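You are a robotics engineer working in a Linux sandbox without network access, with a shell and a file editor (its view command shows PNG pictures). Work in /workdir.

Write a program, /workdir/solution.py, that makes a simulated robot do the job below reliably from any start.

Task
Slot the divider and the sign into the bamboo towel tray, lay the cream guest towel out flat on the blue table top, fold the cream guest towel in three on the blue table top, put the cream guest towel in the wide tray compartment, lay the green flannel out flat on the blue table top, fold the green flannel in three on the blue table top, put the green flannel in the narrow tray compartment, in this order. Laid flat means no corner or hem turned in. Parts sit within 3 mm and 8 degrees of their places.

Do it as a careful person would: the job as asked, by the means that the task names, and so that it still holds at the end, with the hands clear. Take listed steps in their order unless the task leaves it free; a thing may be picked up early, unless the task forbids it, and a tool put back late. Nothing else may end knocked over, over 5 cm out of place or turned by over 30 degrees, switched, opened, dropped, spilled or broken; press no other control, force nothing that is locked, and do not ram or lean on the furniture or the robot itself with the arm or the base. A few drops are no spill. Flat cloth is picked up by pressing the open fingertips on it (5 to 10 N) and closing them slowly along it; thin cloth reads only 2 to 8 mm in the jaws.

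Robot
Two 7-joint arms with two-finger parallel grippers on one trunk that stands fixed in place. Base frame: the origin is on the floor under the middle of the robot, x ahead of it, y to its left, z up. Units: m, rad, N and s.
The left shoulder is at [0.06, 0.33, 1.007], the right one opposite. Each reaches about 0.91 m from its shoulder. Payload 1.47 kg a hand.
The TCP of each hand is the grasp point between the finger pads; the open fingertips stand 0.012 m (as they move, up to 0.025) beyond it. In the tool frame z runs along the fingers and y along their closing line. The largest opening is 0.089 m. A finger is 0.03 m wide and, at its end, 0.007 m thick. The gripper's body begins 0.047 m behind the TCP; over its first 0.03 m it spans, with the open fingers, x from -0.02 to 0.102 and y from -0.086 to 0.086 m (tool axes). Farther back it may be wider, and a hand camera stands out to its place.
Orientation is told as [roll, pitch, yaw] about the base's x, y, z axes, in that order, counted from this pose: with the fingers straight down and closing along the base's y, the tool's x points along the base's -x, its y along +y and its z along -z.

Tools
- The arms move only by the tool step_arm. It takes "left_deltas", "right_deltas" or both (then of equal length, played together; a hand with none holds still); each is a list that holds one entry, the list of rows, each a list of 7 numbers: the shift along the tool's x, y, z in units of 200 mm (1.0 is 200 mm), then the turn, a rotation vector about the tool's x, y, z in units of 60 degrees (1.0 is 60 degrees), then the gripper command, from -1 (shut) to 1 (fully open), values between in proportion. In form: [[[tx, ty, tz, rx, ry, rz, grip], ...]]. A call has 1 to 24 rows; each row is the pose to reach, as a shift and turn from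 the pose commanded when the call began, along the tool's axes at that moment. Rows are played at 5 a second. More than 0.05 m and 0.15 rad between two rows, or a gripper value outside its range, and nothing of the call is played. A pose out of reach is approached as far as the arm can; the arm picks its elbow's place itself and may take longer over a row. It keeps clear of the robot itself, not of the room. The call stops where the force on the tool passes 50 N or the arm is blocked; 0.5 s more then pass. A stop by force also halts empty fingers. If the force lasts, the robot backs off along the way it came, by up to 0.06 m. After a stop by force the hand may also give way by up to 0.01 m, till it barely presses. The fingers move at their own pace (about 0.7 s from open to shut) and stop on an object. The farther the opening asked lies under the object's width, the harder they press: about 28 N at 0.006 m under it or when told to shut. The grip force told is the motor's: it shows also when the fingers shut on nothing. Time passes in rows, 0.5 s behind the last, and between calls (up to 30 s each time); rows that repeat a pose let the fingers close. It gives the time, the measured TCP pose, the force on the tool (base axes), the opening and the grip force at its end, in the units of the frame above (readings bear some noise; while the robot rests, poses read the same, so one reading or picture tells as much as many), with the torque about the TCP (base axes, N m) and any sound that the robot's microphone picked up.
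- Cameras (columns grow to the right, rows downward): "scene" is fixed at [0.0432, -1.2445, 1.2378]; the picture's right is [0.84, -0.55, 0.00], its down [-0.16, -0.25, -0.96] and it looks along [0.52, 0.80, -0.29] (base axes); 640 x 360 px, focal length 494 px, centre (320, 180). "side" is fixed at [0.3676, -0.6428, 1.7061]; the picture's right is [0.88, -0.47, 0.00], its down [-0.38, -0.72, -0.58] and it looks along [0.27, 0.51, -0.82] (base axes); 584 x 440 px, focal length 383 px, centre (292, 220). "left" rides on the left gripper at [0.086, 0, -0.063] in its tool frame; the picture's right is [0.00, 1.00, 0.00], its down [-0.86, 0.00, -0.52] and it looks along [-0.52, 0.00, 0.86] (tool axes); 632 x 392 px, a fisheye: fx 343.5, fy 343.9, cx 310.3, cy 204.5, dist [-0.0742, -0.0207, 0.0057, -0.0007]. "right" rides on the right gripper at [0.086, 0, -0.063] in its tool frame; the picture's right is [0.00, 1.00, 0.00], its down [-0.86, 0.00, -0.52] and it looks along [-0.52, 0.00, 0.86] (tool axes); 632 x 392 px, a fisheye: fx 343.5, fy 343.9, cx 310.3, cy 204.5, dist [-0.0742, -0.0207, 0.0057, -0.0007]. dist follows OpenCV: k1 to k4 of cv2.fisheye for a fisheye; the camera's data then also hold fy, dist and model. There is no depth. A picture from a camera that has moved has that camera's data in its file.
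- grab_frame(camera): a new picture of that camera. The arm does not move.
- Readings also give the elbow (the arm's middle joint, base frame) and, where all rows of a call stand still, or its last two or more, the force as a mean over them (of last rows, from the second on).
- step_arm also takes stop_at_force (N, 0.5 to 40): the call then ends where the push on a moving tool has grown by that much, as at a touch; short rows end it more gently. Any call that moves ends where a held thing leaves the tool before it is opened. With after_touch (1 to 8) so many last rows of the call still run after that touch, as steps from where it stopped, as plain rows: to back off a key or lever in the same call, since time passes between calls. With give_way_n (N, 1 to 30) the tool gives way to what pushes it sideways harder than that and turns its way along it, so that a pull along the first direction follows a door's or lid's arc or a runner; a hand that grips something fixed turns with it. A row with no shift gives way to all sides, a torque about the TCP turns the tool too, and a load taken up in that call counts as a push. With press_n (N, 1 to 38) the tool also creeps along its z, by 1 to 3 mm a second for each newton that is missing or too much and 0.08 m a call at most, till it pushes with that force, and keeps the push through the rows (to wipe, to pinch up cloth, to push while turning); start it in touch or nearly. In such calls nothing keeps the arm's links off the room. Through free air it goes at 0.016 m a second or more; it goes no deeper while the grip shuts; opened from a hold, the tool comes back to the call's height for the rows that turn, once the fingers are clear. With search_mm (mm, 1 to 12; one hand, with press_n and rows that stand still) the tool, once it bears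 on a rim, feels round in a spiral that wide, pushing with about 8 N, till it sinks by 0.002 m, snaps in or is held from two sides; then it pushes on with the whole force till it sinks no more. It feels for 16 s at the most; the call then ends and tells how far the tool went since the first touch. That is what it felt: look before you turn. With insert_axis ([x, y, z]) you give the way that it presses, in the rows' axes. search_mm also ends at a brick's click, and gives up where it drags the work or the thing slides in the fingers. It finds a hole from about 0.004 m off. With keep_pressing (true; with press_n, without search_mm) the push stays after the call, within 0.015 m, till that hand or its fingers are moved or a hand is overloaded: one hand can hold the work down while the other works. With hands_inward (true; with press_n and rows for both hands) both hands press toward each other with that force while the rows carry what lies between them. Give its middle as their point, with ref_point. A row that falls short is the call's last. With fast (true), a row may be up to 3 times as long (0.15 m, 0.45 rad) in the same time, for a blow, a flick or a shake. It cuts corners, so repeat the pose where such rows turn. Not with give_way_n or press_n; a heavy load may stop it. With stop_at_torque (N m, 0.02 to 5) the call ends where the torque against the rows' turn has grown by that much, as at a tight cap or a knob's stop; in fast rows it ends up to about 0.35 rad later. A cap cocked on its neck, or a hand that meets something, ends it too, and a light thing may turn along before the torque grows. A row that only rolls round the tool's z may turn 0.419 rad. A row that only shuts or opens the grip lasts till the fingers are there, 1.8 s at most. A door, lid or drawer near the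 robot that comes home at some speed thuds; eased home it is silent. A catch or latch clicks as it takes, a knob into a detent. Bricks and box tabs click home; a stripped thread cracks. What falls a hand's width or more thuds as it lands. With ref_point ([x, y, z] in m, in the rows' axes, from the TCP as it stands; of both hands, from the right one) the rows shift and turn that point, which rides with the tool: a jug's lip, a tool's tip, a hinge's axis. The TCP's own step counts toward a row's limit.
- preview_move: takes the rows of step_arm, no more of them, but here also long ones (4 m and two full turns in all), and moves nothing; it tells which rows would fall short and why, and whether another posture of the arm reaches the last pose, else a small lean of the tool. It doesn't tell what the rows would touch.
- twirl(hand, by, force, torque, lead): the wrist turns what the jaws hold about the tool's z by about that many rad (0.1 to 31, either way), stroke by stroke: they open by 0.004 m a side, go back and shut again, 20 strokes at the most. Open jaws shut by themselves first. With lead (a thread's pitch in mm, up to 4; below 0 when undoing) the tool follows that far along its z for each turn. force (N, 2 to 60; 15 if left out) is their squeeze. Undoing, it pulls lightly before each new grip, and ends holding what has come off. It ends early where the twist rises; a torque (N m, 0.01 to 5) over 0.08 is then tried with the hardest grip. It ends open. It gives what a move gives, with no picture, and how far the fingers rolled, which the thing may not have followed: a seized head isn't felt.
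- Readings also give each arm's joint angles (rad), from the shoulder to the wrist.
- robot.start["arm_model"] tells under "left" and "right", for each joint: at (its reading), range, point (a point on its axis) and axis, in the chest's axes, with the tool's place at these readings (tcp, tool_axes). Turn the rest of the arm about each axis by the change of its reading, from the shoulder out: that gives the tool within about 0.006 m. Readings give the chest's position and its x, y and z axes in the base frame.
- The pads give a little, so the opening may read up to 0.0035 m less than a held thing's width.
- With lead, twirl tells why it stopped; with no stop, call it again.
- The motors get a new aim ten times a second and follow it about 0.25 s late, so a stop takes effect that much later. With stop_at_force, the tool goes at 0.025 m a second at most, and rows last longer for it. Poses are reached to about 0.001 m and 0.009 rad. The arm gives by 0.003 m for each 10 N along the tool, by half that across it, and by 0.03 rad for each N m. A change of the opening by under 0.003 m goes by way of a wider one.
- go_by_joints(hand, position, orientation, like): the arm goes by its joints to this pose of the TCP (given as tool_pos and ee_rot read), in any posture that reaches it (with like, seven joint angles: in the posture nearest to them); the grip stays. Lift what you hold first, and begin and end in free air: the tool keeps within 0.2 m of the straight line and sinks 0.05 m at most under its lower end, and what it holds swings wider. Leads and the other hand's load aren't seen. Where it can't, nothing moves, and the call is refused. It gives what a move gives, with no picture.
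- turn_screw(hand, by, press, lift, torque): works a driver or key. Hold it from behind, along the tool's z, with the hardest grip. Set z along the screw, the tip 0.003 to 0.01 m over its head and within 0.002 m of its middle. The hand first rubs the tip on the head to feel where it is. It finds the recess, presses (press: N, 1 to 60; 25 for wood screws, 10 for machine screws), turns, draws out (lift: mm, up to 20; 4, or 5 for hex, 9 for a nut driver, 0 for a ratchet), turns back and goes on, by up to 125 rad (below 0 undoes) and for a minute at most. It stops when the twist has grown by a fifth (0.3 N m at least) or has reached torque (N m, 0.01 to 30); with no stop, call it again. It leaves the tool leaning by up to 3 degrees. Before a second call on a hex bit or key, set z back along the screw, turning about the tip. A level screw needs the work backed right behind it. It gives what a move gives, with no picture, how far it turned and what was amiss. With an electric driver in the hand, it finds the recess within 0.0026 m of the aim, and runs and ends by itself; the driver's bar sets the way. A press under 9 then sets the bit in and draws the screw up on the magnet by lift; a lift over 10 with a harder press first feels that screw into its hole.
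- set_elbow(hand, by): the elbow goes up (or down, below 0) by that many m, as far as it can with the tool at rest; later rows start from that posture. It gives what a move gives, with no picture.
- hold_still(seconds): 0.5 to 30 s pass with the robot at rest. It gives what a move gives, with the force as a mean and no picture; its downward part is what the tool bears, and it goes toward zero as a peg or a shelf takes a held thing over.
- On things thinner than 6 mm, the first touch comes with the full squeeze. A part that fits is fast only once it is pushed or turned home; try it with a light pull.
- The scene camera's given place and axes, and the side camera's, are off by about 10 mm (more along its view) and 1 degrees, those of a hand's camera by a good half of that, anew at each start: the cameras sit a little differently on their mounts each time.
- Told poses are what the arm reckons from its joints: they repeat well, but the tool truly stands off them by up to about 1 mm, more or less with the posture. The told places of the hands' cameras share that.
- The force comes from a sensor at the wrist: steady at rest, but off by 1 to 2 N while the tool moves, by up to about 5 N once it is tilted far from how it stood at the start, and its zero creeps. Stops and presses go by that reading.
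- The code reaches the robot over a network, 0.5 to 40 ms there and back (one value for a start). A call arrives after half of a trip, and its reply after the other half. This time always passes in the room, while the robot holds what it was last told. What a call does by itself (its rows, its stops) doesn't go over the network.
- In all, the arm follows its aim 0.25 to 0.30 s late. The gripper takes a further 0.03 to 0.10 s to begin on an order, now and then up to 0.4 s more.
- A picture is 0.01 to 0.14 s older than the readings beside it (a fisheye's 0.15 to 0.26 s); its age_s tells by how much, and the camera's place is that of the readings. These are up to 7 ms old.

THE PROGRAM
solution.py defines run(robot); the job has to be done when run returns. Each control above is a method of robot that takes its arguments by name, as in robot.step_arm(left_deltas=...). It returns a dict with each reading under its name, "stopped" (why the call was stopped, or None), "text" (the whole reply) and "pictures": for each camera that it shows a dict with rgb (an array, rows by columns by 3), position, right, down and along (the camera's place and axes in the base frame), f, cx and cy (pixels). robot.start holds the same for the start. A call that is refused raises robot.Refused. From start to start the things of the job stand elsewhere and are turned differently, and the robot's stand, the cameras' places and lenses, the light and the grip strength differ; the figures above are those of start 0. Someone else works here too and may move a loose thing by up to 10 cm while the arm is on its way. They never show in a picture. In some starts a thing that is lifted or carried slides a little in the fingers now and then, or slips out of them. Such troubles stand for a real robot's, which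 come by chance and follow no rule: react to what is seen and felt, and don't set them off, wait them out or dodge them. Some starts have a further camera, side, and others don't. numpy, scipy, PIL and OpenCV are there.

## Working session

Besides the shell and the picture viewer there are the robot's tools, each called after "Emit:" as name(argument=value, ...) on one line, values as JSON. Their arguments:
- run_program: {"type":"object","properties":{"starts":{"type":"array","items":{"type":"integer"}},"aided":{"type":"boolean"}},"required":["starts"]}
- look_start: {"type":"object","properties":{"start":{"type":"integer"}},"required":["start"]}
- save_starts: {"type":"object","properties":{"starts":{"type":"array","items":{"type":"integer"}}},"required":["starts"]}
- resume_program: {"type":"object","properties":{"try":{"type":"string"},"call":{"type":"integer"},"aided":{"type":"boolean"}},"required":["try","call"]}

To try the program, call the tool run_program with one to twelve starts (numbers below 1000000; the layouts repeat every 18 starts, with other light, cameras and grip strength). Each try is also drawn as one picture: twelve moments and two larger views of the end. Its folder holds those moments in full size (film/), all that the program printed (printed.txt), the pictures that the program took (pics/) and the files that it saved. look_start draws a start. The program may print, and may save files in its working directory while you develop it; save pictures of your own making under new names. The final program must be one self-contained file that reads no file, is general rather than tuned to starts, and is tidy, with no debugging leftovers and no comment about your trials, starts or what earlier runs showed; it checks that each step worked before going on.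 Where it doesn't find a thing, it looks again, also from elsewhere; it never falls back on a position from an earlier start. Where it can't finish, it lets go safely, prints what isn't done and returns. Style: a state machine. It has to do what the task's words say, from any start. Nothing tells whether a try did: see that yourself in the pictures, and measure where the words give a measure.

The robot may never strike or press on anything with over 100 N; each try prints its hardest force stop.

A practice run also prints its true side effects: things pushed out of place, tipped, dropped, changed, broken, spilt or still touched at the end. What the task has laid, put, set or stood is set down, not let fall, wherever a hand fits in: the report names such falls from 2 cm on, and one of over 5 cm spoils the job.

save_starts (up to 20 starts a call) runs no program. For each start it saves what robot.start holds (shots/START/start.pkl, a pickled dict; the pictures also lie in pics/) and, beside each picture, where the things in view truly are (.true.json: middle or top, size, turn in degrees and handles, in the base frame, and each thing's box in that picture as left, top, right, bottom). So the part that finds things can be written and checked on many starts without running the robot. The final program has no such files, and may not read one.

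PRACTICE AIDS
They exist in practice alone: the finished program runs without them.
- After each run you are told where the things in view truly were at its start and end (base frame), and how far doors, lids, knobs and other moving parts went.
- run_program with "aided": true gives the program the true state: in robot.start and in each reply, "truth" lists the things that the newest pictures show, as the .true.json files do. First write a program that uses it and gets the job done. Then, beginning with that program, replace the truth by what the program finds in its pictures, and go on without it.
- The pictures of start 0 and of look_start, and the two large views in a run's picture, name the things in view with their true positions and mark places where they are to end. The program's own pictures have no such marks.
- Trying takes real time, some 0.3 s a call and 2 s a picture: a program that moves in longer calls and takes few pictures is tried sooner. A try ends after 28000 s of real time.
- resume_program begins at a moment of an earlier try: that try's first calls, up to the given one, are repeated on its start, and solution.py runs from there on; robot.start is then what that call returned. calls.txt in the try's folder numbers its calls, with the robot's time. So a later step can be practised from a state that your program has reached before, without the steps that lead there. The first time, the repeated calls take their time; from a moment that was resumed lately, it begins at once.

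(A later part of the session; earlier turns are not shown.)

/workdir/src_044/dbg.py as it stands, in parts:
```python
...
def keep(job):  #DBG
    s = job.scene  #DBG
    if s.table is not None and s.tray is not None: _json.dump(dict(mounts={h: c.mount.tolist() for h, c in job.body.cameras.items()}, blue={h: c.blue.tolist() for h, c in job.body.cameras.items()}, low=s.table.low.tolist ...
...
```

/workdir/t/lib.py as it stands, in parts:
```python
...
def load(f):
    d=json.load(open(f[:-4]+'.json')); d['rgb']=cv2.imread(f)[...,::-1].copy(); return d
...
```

View /workdir/runs/045_start817/film.png

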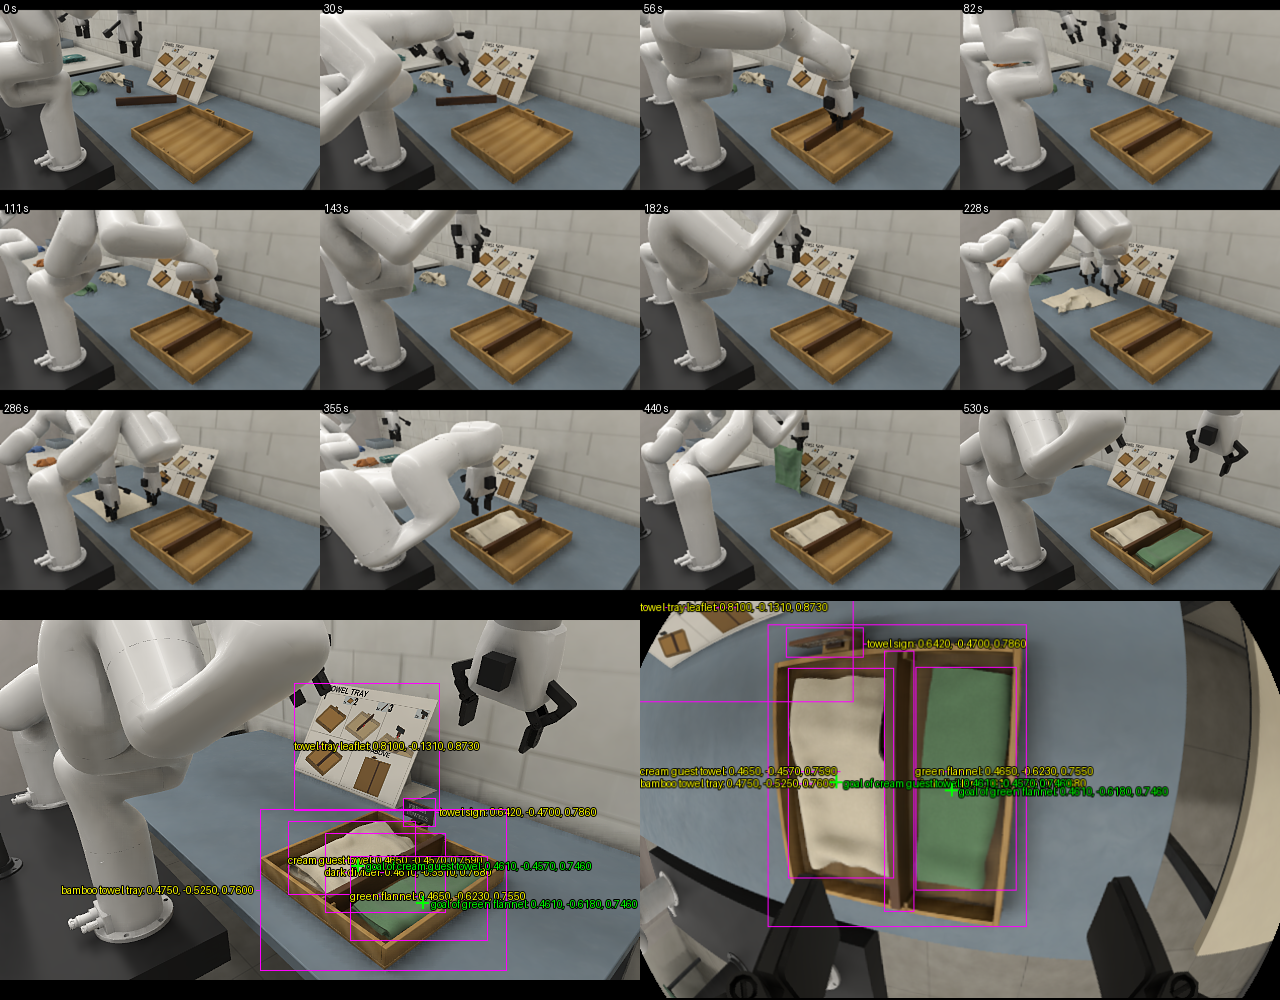

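```bash
cd /workdir && cat > t/slips.py <<'E'
import sys,glob,cv2,numpy as np
rows=[]
for d in sys.argv[1:]:
    F=[f for f in sorted(glob.glob(f'/workdir/runs/{d}/pics/*.png'),key=lambda f:int(f.split('/')[-1].split('_')[0])) if 'right' in f and '/000_' not in f][6:38]
    ims=[]
    for f in F:
        im=cv2.resize(cv2.imread(f),(237,147),interpolation=cv2.INTER_AREA); cv2.putText(im,d[-3:]+' '+f.split('/')[-1][:3],(3,14),0,.45,(0,255,255),1,16); ims.append(im)
    rows+=[np.hstack(ims[i:i+8]) for i in range(0,32,8)]
cv2.imwrite('/workdir/pics/sl.png',np.vstack(rows))
E
python3 t/slips.py 044_start809 045_start818 045_start821; cat src/h_job.py | grep -v DBG
```

```text
# ---------------------------------------------------------------- the job

class State(enum.Enum):
    SURVEY = enum.auto()
    INSPECT_PART = enum.auto()
    NUDGE = enum.auto()
    STAND_UP = enum.auto()
    BRING = enum.auto()
    DRAW_TRAY = enum.auto()
    SLOT_IN = enum.auto()
    MAKE_ROOM = enum.auto()
    INSPECT_CLOTH = enum.auto()
    DRAG_OUT = enum.auto()
    SPREAD = enum.auto()
    SMOOTH = enum.auto()
    FOLD = enum.auto()
    STOW = enum.auto()
    CHECK_ALL = enum.auto()
    RECOVER = enum.auto()
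    DONE = enum.auto()


class Job:
    """Each state is a method that gives the next. Every action is followed by an inspection of what it did."""
    TRIES = {State.SURVEY: 3, State.INSPECT_PART: 18, State.MAKE_ROOM: 6, State.INSPECT_CLOTH: 45, State.RECOVER: 25}

    def __init__(self, robot):
        self.robot, self.body = robot, Body(robot)
        self.scene = Scene(self.body)
        self.todo = [DIVIDER, SIGN, TOWEL, FLANNEL]
        self.handlers = {}
        self.tries = Counter()
        self.folds = None       # None until the cloth has been seen lying flat
        self.stalls = 0         # inspections in a row that have shown the same number of folds
        self.spreads = None     # counted from the last drag
        self.slides = []        # the sides to which it has not been slid since it was spread
        self.fold_side = 1      # the side from which the first fold is laid
        self.pair = None

    @property
    def handler(self):
        return self.handlers[self.todo[0]]

    def run(self):
        state = State.SURVEY
        while state is not State.DONE:
            step = (state, *self.todo[:1])
            self.tries[step] += 1
            if self.tries[step] > self.TRIES.get(state, math.inf):
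                break
            try:
                state = getattr(self, state.name.lower())()
            except (Setback, self.robot.Refused, *UNMEASURABLE) as trouble:
                print(f"{state.name}: {trouble}")
                state = State.RECOVER
        self.finish()

    def inspection(self):
        if not self.handlers:
            return State.SURVEY
        if not self.todo:
            return State.CHECK_ALL
        if self.todo == [TOWEL, FLANNEL] and not self.scene.waiting:
            return State.MAKE_ROOM
        return State.INSPECT_PART if isinstance(self.todo[0], Part) else State.INSPECT_CLOTH

    def survey(self):
        self.body.take_posture()
        pictures = self.scene.survey()
        self.handlers = {thing: (Fitter if isinstance(thing, Part) else Folder)(self.scene, thing, pictures) for thing in self.todo}
        return self.inspection()

    def inspect_part(self):
        fitter = self.handler
        if fitter.locate():
            self.scene.fitted.append(self.todo.pop(0))
            return self.inspection()
        if fitter.is_hemmed_in():
            return State.NUDGE
        if not fitter.is_upright():
            return State.STAND_UP
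        if fitter.picking_hand() != self.scene.hand_at_tray():
            return State.BRING
        return State.SLOT_IN if fitter.seating_grip() else State.DRAW_TRAY

    def nudge(self):
        self.handler.nudge()
        return State.INSPECT_PART

    def stand_up(self):
        self.handler.stand_up()
        return State.INSPECT_PART

    def bring(self):
        self.handler.bring()
        return State.INSPECT_PART

    def draw_tray(self):
        self.handler.draw_tray()
        return State.INSPECT_PART

    def slot_in(self):
        self.handler.slot_in()
        return State.INSPECT_PART

    def make_room(self):
        waiting = self.handlers[FLANNEL]
        waiting.locate()
        ys = self.scene.table.high[1] - waiting.shape.outline[:, 1]
        if ys.max() > 0.28 and ys.min() > 0.08 and self.tries[State.MAKE_ROOM, TOWEL] < 4:
            waiting.move_aside()
        else:
            self.scene.waiting = waiting.shape
        return self.inspection()

    def inspect_cloth(self):
        folder = self.handler
        pictures = folder.locate()
        self.scene.watch_tray(pictures)
        if self.folds == 2 and self.scene.over_tray(folder.spot, 0):
            self.scene.find_tray(pictures)
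            if folder.is_in_place(pictures):
                self.todo.pop(0)
                self.folds = self.spreads = self.scene.waiting = None
                return self.inspection()
            if self.scene.to_wood(folder.near_end()[0]).min() < 0.036:
                self.folds = None
        folds = folder.folds_shown(self.fold_side) if self.stalls < 5 else None
        self.stalls = self.stalls + 1 if folds is not None and folds == self.folds else 0
        if folds == 0:
            self.fold_side = -1 if folder.spot[1] >= 0 else 1
        self.folds = folds if folds == 0 or (self.folds is not None and folds in (self.folds, self.folds + 1)) else None
        if self.folds is not None:
            return State.STOW if self.folds == 2 else State.FOLD
        if self.slides and folder.is_laid_out(cover=0.915, slack=0.06, bite=0.06):
            return State.SMOOTH
        score, self.pair = folder.best_pair()
        heap = self.spreads is None and folder.shape.cover < 0.4 and score < 0.15
        stuck = (self.spreads or 0) >= 3 and folder.shape.cover < 0.62
        return State.DRAG_OUT if self.pair is None or heap or stuck else State.SPREAD

    def drag_out(self):
        self.spreads = 0
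        self.handler.drag_out()
        return State.INSPECT_CLOTH

    def spread(self):
        self.spreads = (self.spreads or 0) + 1
        self.slides = [1, -1] if sum(self.scene.room()) > 0 else [-1, 1]
        self.handler.spread(self.pair)
        return State.INSPECT_CLOTH

    def smooth(self):
        """A slide rolls out a corner or hem that is turned under on the trailing side."""
        self.handler.slide(self.slides.pop(0), 0.085)
        return State.INSPECT_CLOTH

    def fold(self):
        self.handler.fold(self.fold_side * (-1) ** self.folds, self.folds)
        return State.INSPECT_CLOTH

    def stow(self):
        self.handler.stow()
        return State.INSPECT_CLOTH

    def check_all(self):
        pictures = self.scene.look_around(self.scene.tray[:2, 3])
        self.scene.find_tray(pictures)
        self.todo = [thing for thing, handler in self.handlers.items()
                     if not (handler.is_in_place(pictures) or handler.is_in_place(self.scene.look_around(handler.spot, height=0.36)))]
        if not self.todo:
            return State.DONE
        return State.INSPECT_PART if isinstance(self.todo[0], Part) else State.INSPECT_CLOTH

    def recover(self):
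        if self.inspection() is State.INSPECT_PART:
            self.handler.put_back()
        with suppress(ShortFall):
            self.body.let_go()
        self.body.unwind(always=True)
        return self.inspection()

    def finish(self):
        try:
            self.body.let_go()
        except (Setback, self.robot.Refused) as trouble:
            print("While letting go:", trouble)
        if self.todo:
            print("Not done:", ", ".join(f"{step} the {thing.name}" for thing in self.todo for step in self.steps_left(thing)))

    def steps_left(self, thing):
        if isinstance(thing, Part):
            return ["slot in"]
        done = 0 if thing is not self.todo[0] or self.folds is None else 1 + (self.folds == 2)
        return ["lay out", "fold", "put away"][done:]


def run(robot):
    Job(robot).run()
```

View /workdir/pics/sl.png

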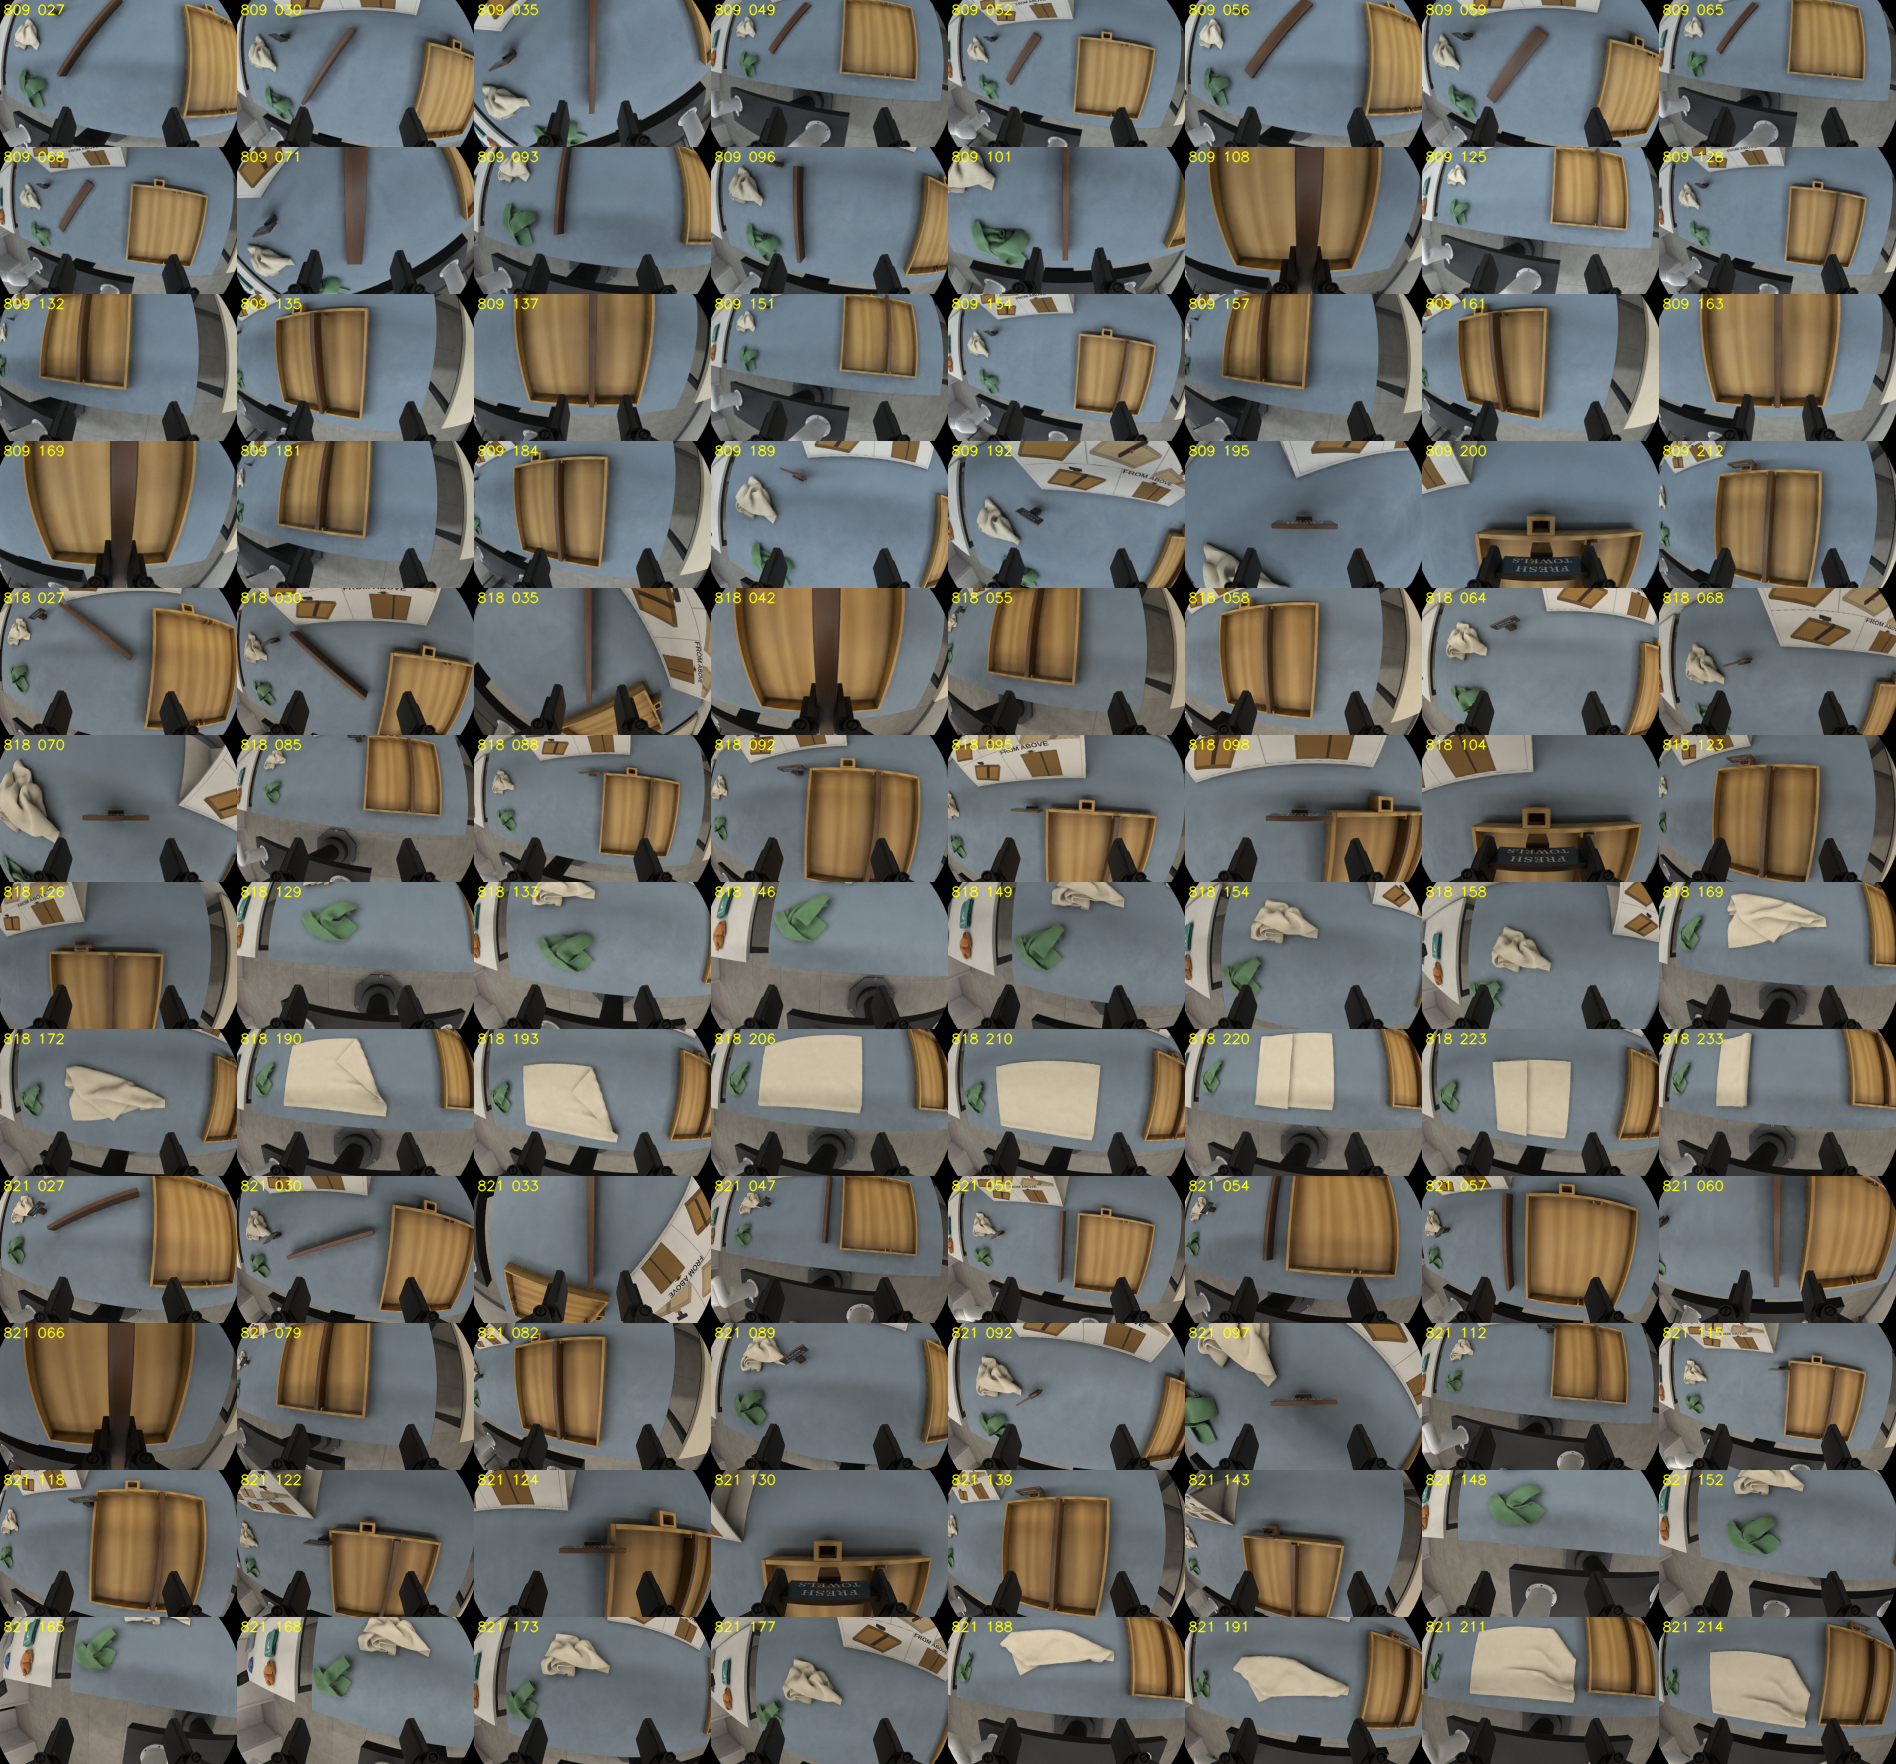

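```bash
cd /workdir && grep -v DBG src/b_things.py | head -90; python3 - <<'E'
import numpy as np
# true end values of run 045: tray, divider, sign (x, y, z, turn)
D={812:((.623,-.675,-90),(.608,-.701,.768,-90),(.79,-.62,.786,-91)),813:((.575,-.224,-90),(.561,-.25,.768,90),(.743,-.17,.786,-91)),
814:((.623,-.376,-90),(.609,-.401,.768,-90),(.791,-.322,.786,-90)),815:((.624,-.476,-90),(.61,-.501,.768,90),(.791,-.421,.786,-90)),
816:((.473,-.726,-90),(.459,-.752,.768,-90),(.64,-.672,.786,-91)),817:((.475,-.525,-90),(.461,-.551,.768,90),(.642,-.47,.786,-90)),
818:((.624,-.576,-90),(.61,-.602,.768,90),(.792,-.522,.786,-91)),819:((.625,-.475,-90),(.611,-.501,.768,-90),(.792,-.42,.786,-90)),
820:((.625,-.375,-90),(.611,-.401,.768,-90),(.792,-.32,.786,-91)),821:((.525,-.375,-90),(.511,-.401,.768,-90),(.692,-.32,.786,-90)),
822:((.574,-.575,-90),(.56,-.601,.768,90),(.741,-.52,.786,-90)),823:((.627,-.376,-90),(.614,-.401,.768,90),(.794,-.321,.786,-91))}
for s,(t,d,g) in D.items():
    c=np.array(t[:2])-(.014,0)
    print(s,np.round(1000*(np.array(d[:2])-c)),d[2:],np.round(1000*(np.array(g[:2])-c)),g[2:])
E
md5sum solution.py clean_044.py runs/045_start823/solution.py; grep -n "open(\|DBG\|truth\|imwrite\|pickle" solution.py; head -30 solution.py
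```

```text
# ---------------------------------------------------------------- the things

@dataclass(eq=False)
class Part:
    """A part of the tray. Its frame stands in the middle of its foot."""
    name: str
    boxes: np.ndarray
    turns: list     # motions that leave it as it is
    rests: tuple    # the turns with which it can rest on a table
    seat: tuple     # its place in the tray's frame
    hover: tuple    # where it is held, from the mouth of its seat, for the camera to see both well
    grips: tuple    # for the left hand: the usual one, and those for when it has fallen
    offer: Pose     # the grip by which one hand takes it from the other

    @property
    def corners(self):
        return np.array([c for box in self.boxes for c in itertools.product(*box.T)])

    @property
    def middle(self):
        return self.corners.mean(0)

    @property
    def length(self):
        return np.ptp(self.corners, axis=0).max()


@dataclass(eq=False)
class Cloth:
    name: str
    colour: str
    length: float
    width: float
    bay: tuple      # the sides of its compartment, along the tray's y


TRAY = np.array([[(-0.168, -0.162, 0), (0.168, 0.162, 0.04)], [(0.16, 0.0355, 0), (0.196, 0.0745, 0.04)]])
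TRAY_FLOOR, TRAY_RIM, TRAY_HALF_INSIDE = 0.006, 0.04, 0.16
LEAFLET = np.array([(x, y, z) for x, z in ((-0.012, 0), (0.09, 0.275), (0.21, 0)) for y in np.linspace(-0.225, 0.225, 7)])

DIVIDER = Part("divider", np.array([[(-0.1595, -0.007, 0), (0.1595, 0.007, 0.044)]]),
               [frame(spin=spin, about=(0, 0, 0.022)) for spin in PI * np.eye(4, 3, -1)],
               rests=((0, 0, 0), (PI / 2, 0, 0)), seat=(0, -0.026, TRAY_FLOOR), hover=(0, 0, 0.09),
               grips=(Pose((0, 0, 0.04), PI, opening=0.05), Pose((0.035, 0.0205, 0.022), PI, (0, -PI / 2), 0.07)),
               offer=Pose((-0.12, 0, 0.035), PI, opening=0.045))
SIGN = Part("sign", np.array([[(-0.008, -0.012, 0), (0.008, 0.012, 0.04)], [(-0.003, -0.04, 0.04), (0.003, 0.04, 0.08)]]),
            [frame(), frame(spin=(0, 0, PI))],
            rests=((0, 0, 0), (0, 1.695, 0), (0.96, 0, 0)), seat=(0.1805, 0.055, TRAY_FLOOR), hover=(-0.025, 0, 0.016),
            grips=(Pose((0, 0, 0.066), PI, (0.45, 0)), Pose((0.0195, 0, 0.016), PI, (-PI / 2, 0), 0.042),
                   *(Pose((0, 0.024, 0.068), yaw, (0, -0.6), 0.04) for yaw in (PI / 2, -PI / 2))),
            offer=Pose((0, 0, 0.066), PI, (0.45, 0)))
TOWEL = Cloth("cream guest towel", "cream", 0.418, 0.279, (-0.019, 0.154))
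FLANNEL = Cloth("green flannel", "green", 0.267, 0.267, (-0.154, -0.033))


812 [ -1. -26.] (0.768, -90) [181.  55.] (0.786, -91)
813 [  0. -26.] (0.768, 90) [182.  54.] (0.786, -91)
814 [  0. -25.] (0.768, -90) [182.  54.] (0.786, -90)
815 [  0. -25.] (0.768, 90) [181.  55.] (0.786, -90)
816 [  0. -26.] (0.768, -90) [181.  54.] (0.786, -91)
817 [  0. -26.] (0.768, 90) [181.  55.] (0.786, -90)
818 [  0. -26.] (0.768, 90) [182.  54.] (0.786, -91)
819 [  0. -26.] (0.768, -90) [181.  55.] (0.786, -90)
820 [  0. -26.] (0.768, -90) [181.  55.] (0.786, -91)
821 [  0. -26.] (0.768, -90) [181.  55.] (0.786, -90)
822 [  0. -26.] (0.768, 90) [181.  55.] (0.786, -90)
823 [  1. -25.] (0.768, 90) [181.  55.] (0.786, -91)
a152d2eb5ec474654c181408cfa789fb  solution.py
a152d2eb5ec474654c181408cfa789fb  clean_044.py
a152d2eb5ec474654c181408cfa789fb  runs/045_start823/solution.py
"""Assembles the towel tray, then flattens, folds and stows the two cloths, by the hands' cameras and by touch."""
import enum
import itertools
import math
from collections import Counter
from contextlib import suppress
from dataclasses import dataclass

import cv2
import numpy as np
from numpy.linalg import inv, norm
from scipy import ndimage, optimize
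from scipy.spatial.transform import Rotation

PI = math.pi
HANDS = ("left", "right")
SIDE = {"left": 1, "right": -1}
OTHER = {"left": "right", "right": "left"}
MAX_OPENING = 0.089
TABLE_Z = 0.74


class Setback(Exception):
    """A step did not work; the job goes on from a new look."""


class ShortFall(Setback):
    """A hand did not get as far as it was sent."""
```

```bash
cd /workdir && cat > t/stowpics.py <<'E'
import sys,glob,json,cv2,numpy as np
def files(d): return [f for f in sorted(glob.glob(d+'/pics/*.png'),key=lambda f:int(f.split('/')[-1].split('_')[0])) if ('left' in f or 'right' in f) and '/000_' not in f]
rows=[]
for d in sorted(glob.glob('/workdir/runs/04[45]_start*')):
    O=json.load(open(d+'/keep.json'))['obs']; F=files(d); out=[]
    for col in 'cg':
        j=[j for j,o in enumerate(O) if o['name'][0]==col and o['y']>-0.25][-1]
        S=F[O[j]['shot']:O[j+1]['shot']-4]; out.append(len(S)//2)
        if d[-3:]+col in sys.argv[1:]:
            ims=[cv2.resize(cv2.imread(f),(316,196),interpolation=cv2.INTER_AREA) for f in S[:4]]
            ims+=[0*ims[0]]*(4-len(ims))+[cv2.resize(cv2.imread(f),(316,196),interpolation=cv2.INTER_AREA) for f in (F[O[j+1]['shot']-3],F[O[j+1]['shot']-1])]
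            cv2.putText(ims[0],d[-3:]+col,(3,14),0,.5,(0,255,255),1,16); rows.append(np.hstack(ims))
    print(d[-3:],int(d[-3:])%18,out)
if rows: cv2.imwrite('/workdir/pics/st.png',np.vstack(rows))
E
python3 t/stowpics.py 800c 801c 801g 803c 807c 813c 813g 817c 818g
```

```text
800 8 [1, 1]
801 9 [1, 2]
802 10 [1, 1]
803 11 [2, 1]
804 12 [1, 2]
805 13 [1, 1]
806 14 [1, 1]
807 15 [2, 1]
808 16 [1, 1]
809 17 [2, 1]
810 0 [1, 1]
811 1 [1, 1]
812 2 [1, 1]
813 3 [2, 2]
814 4 [1, 2]
815 5 [1, 2]
816 6 [2, 1]
817 7 [3, 2]
818 8 [2, 1]
819 9 [1, 1]
820 10 [1, 1]
821 11 [1, 1]
822 12 [1, 1]
823 13 [1, 2]
```

View /workdir/pics/st.png

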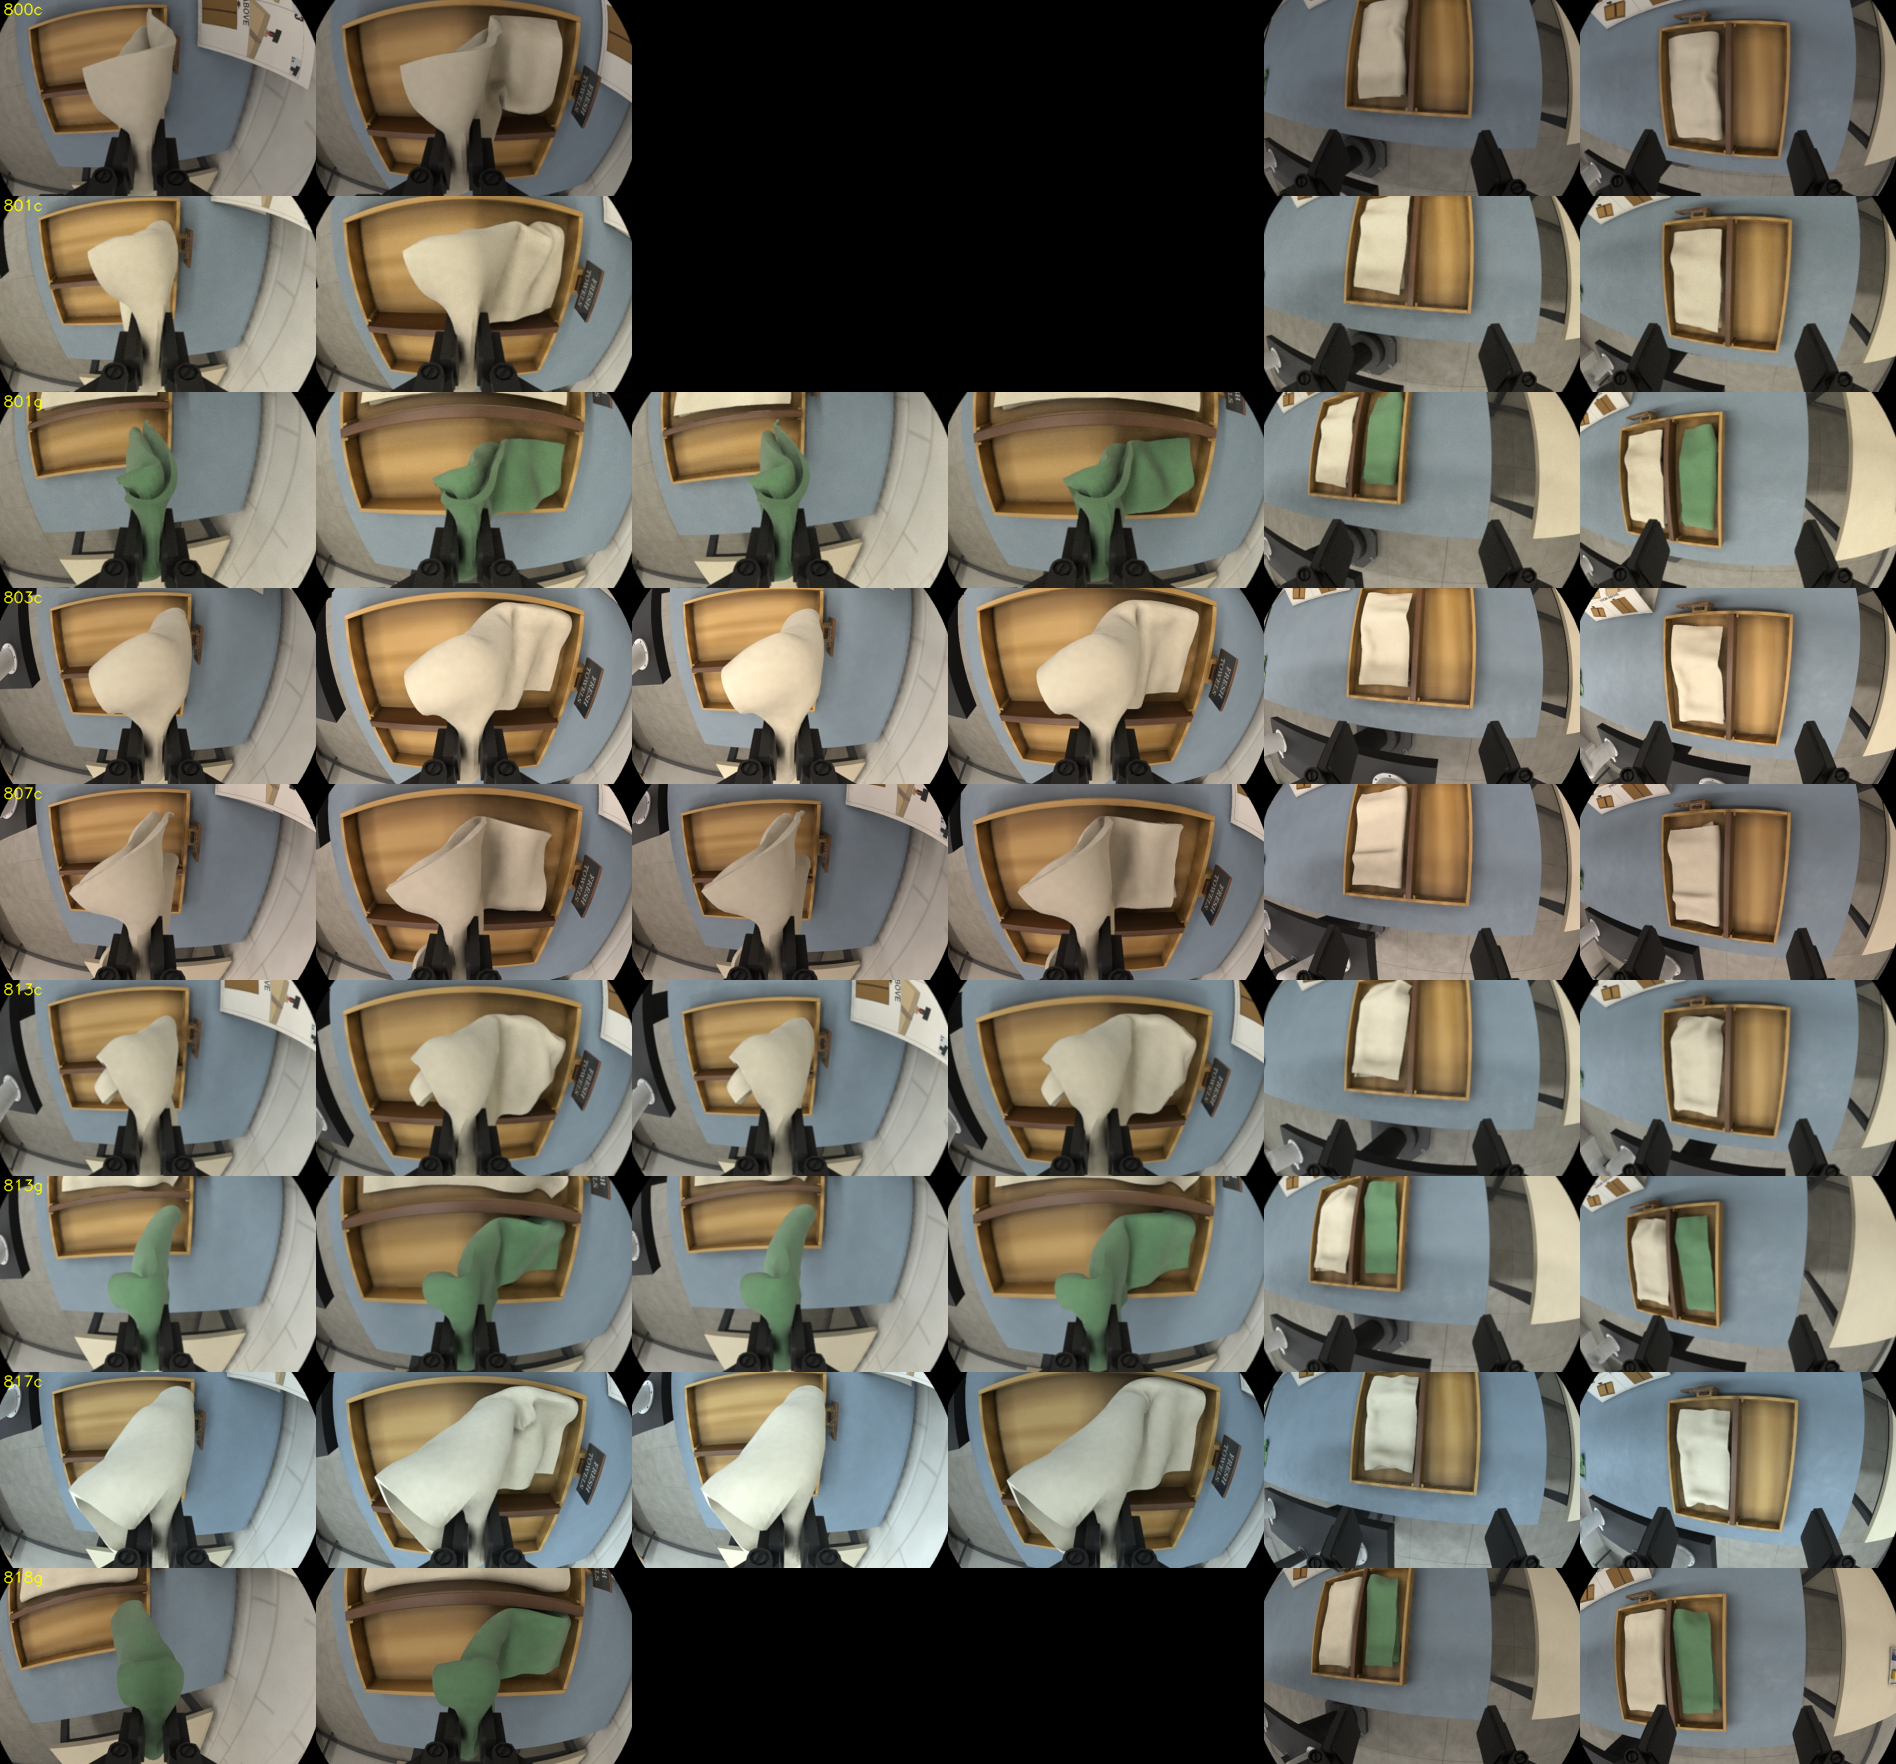

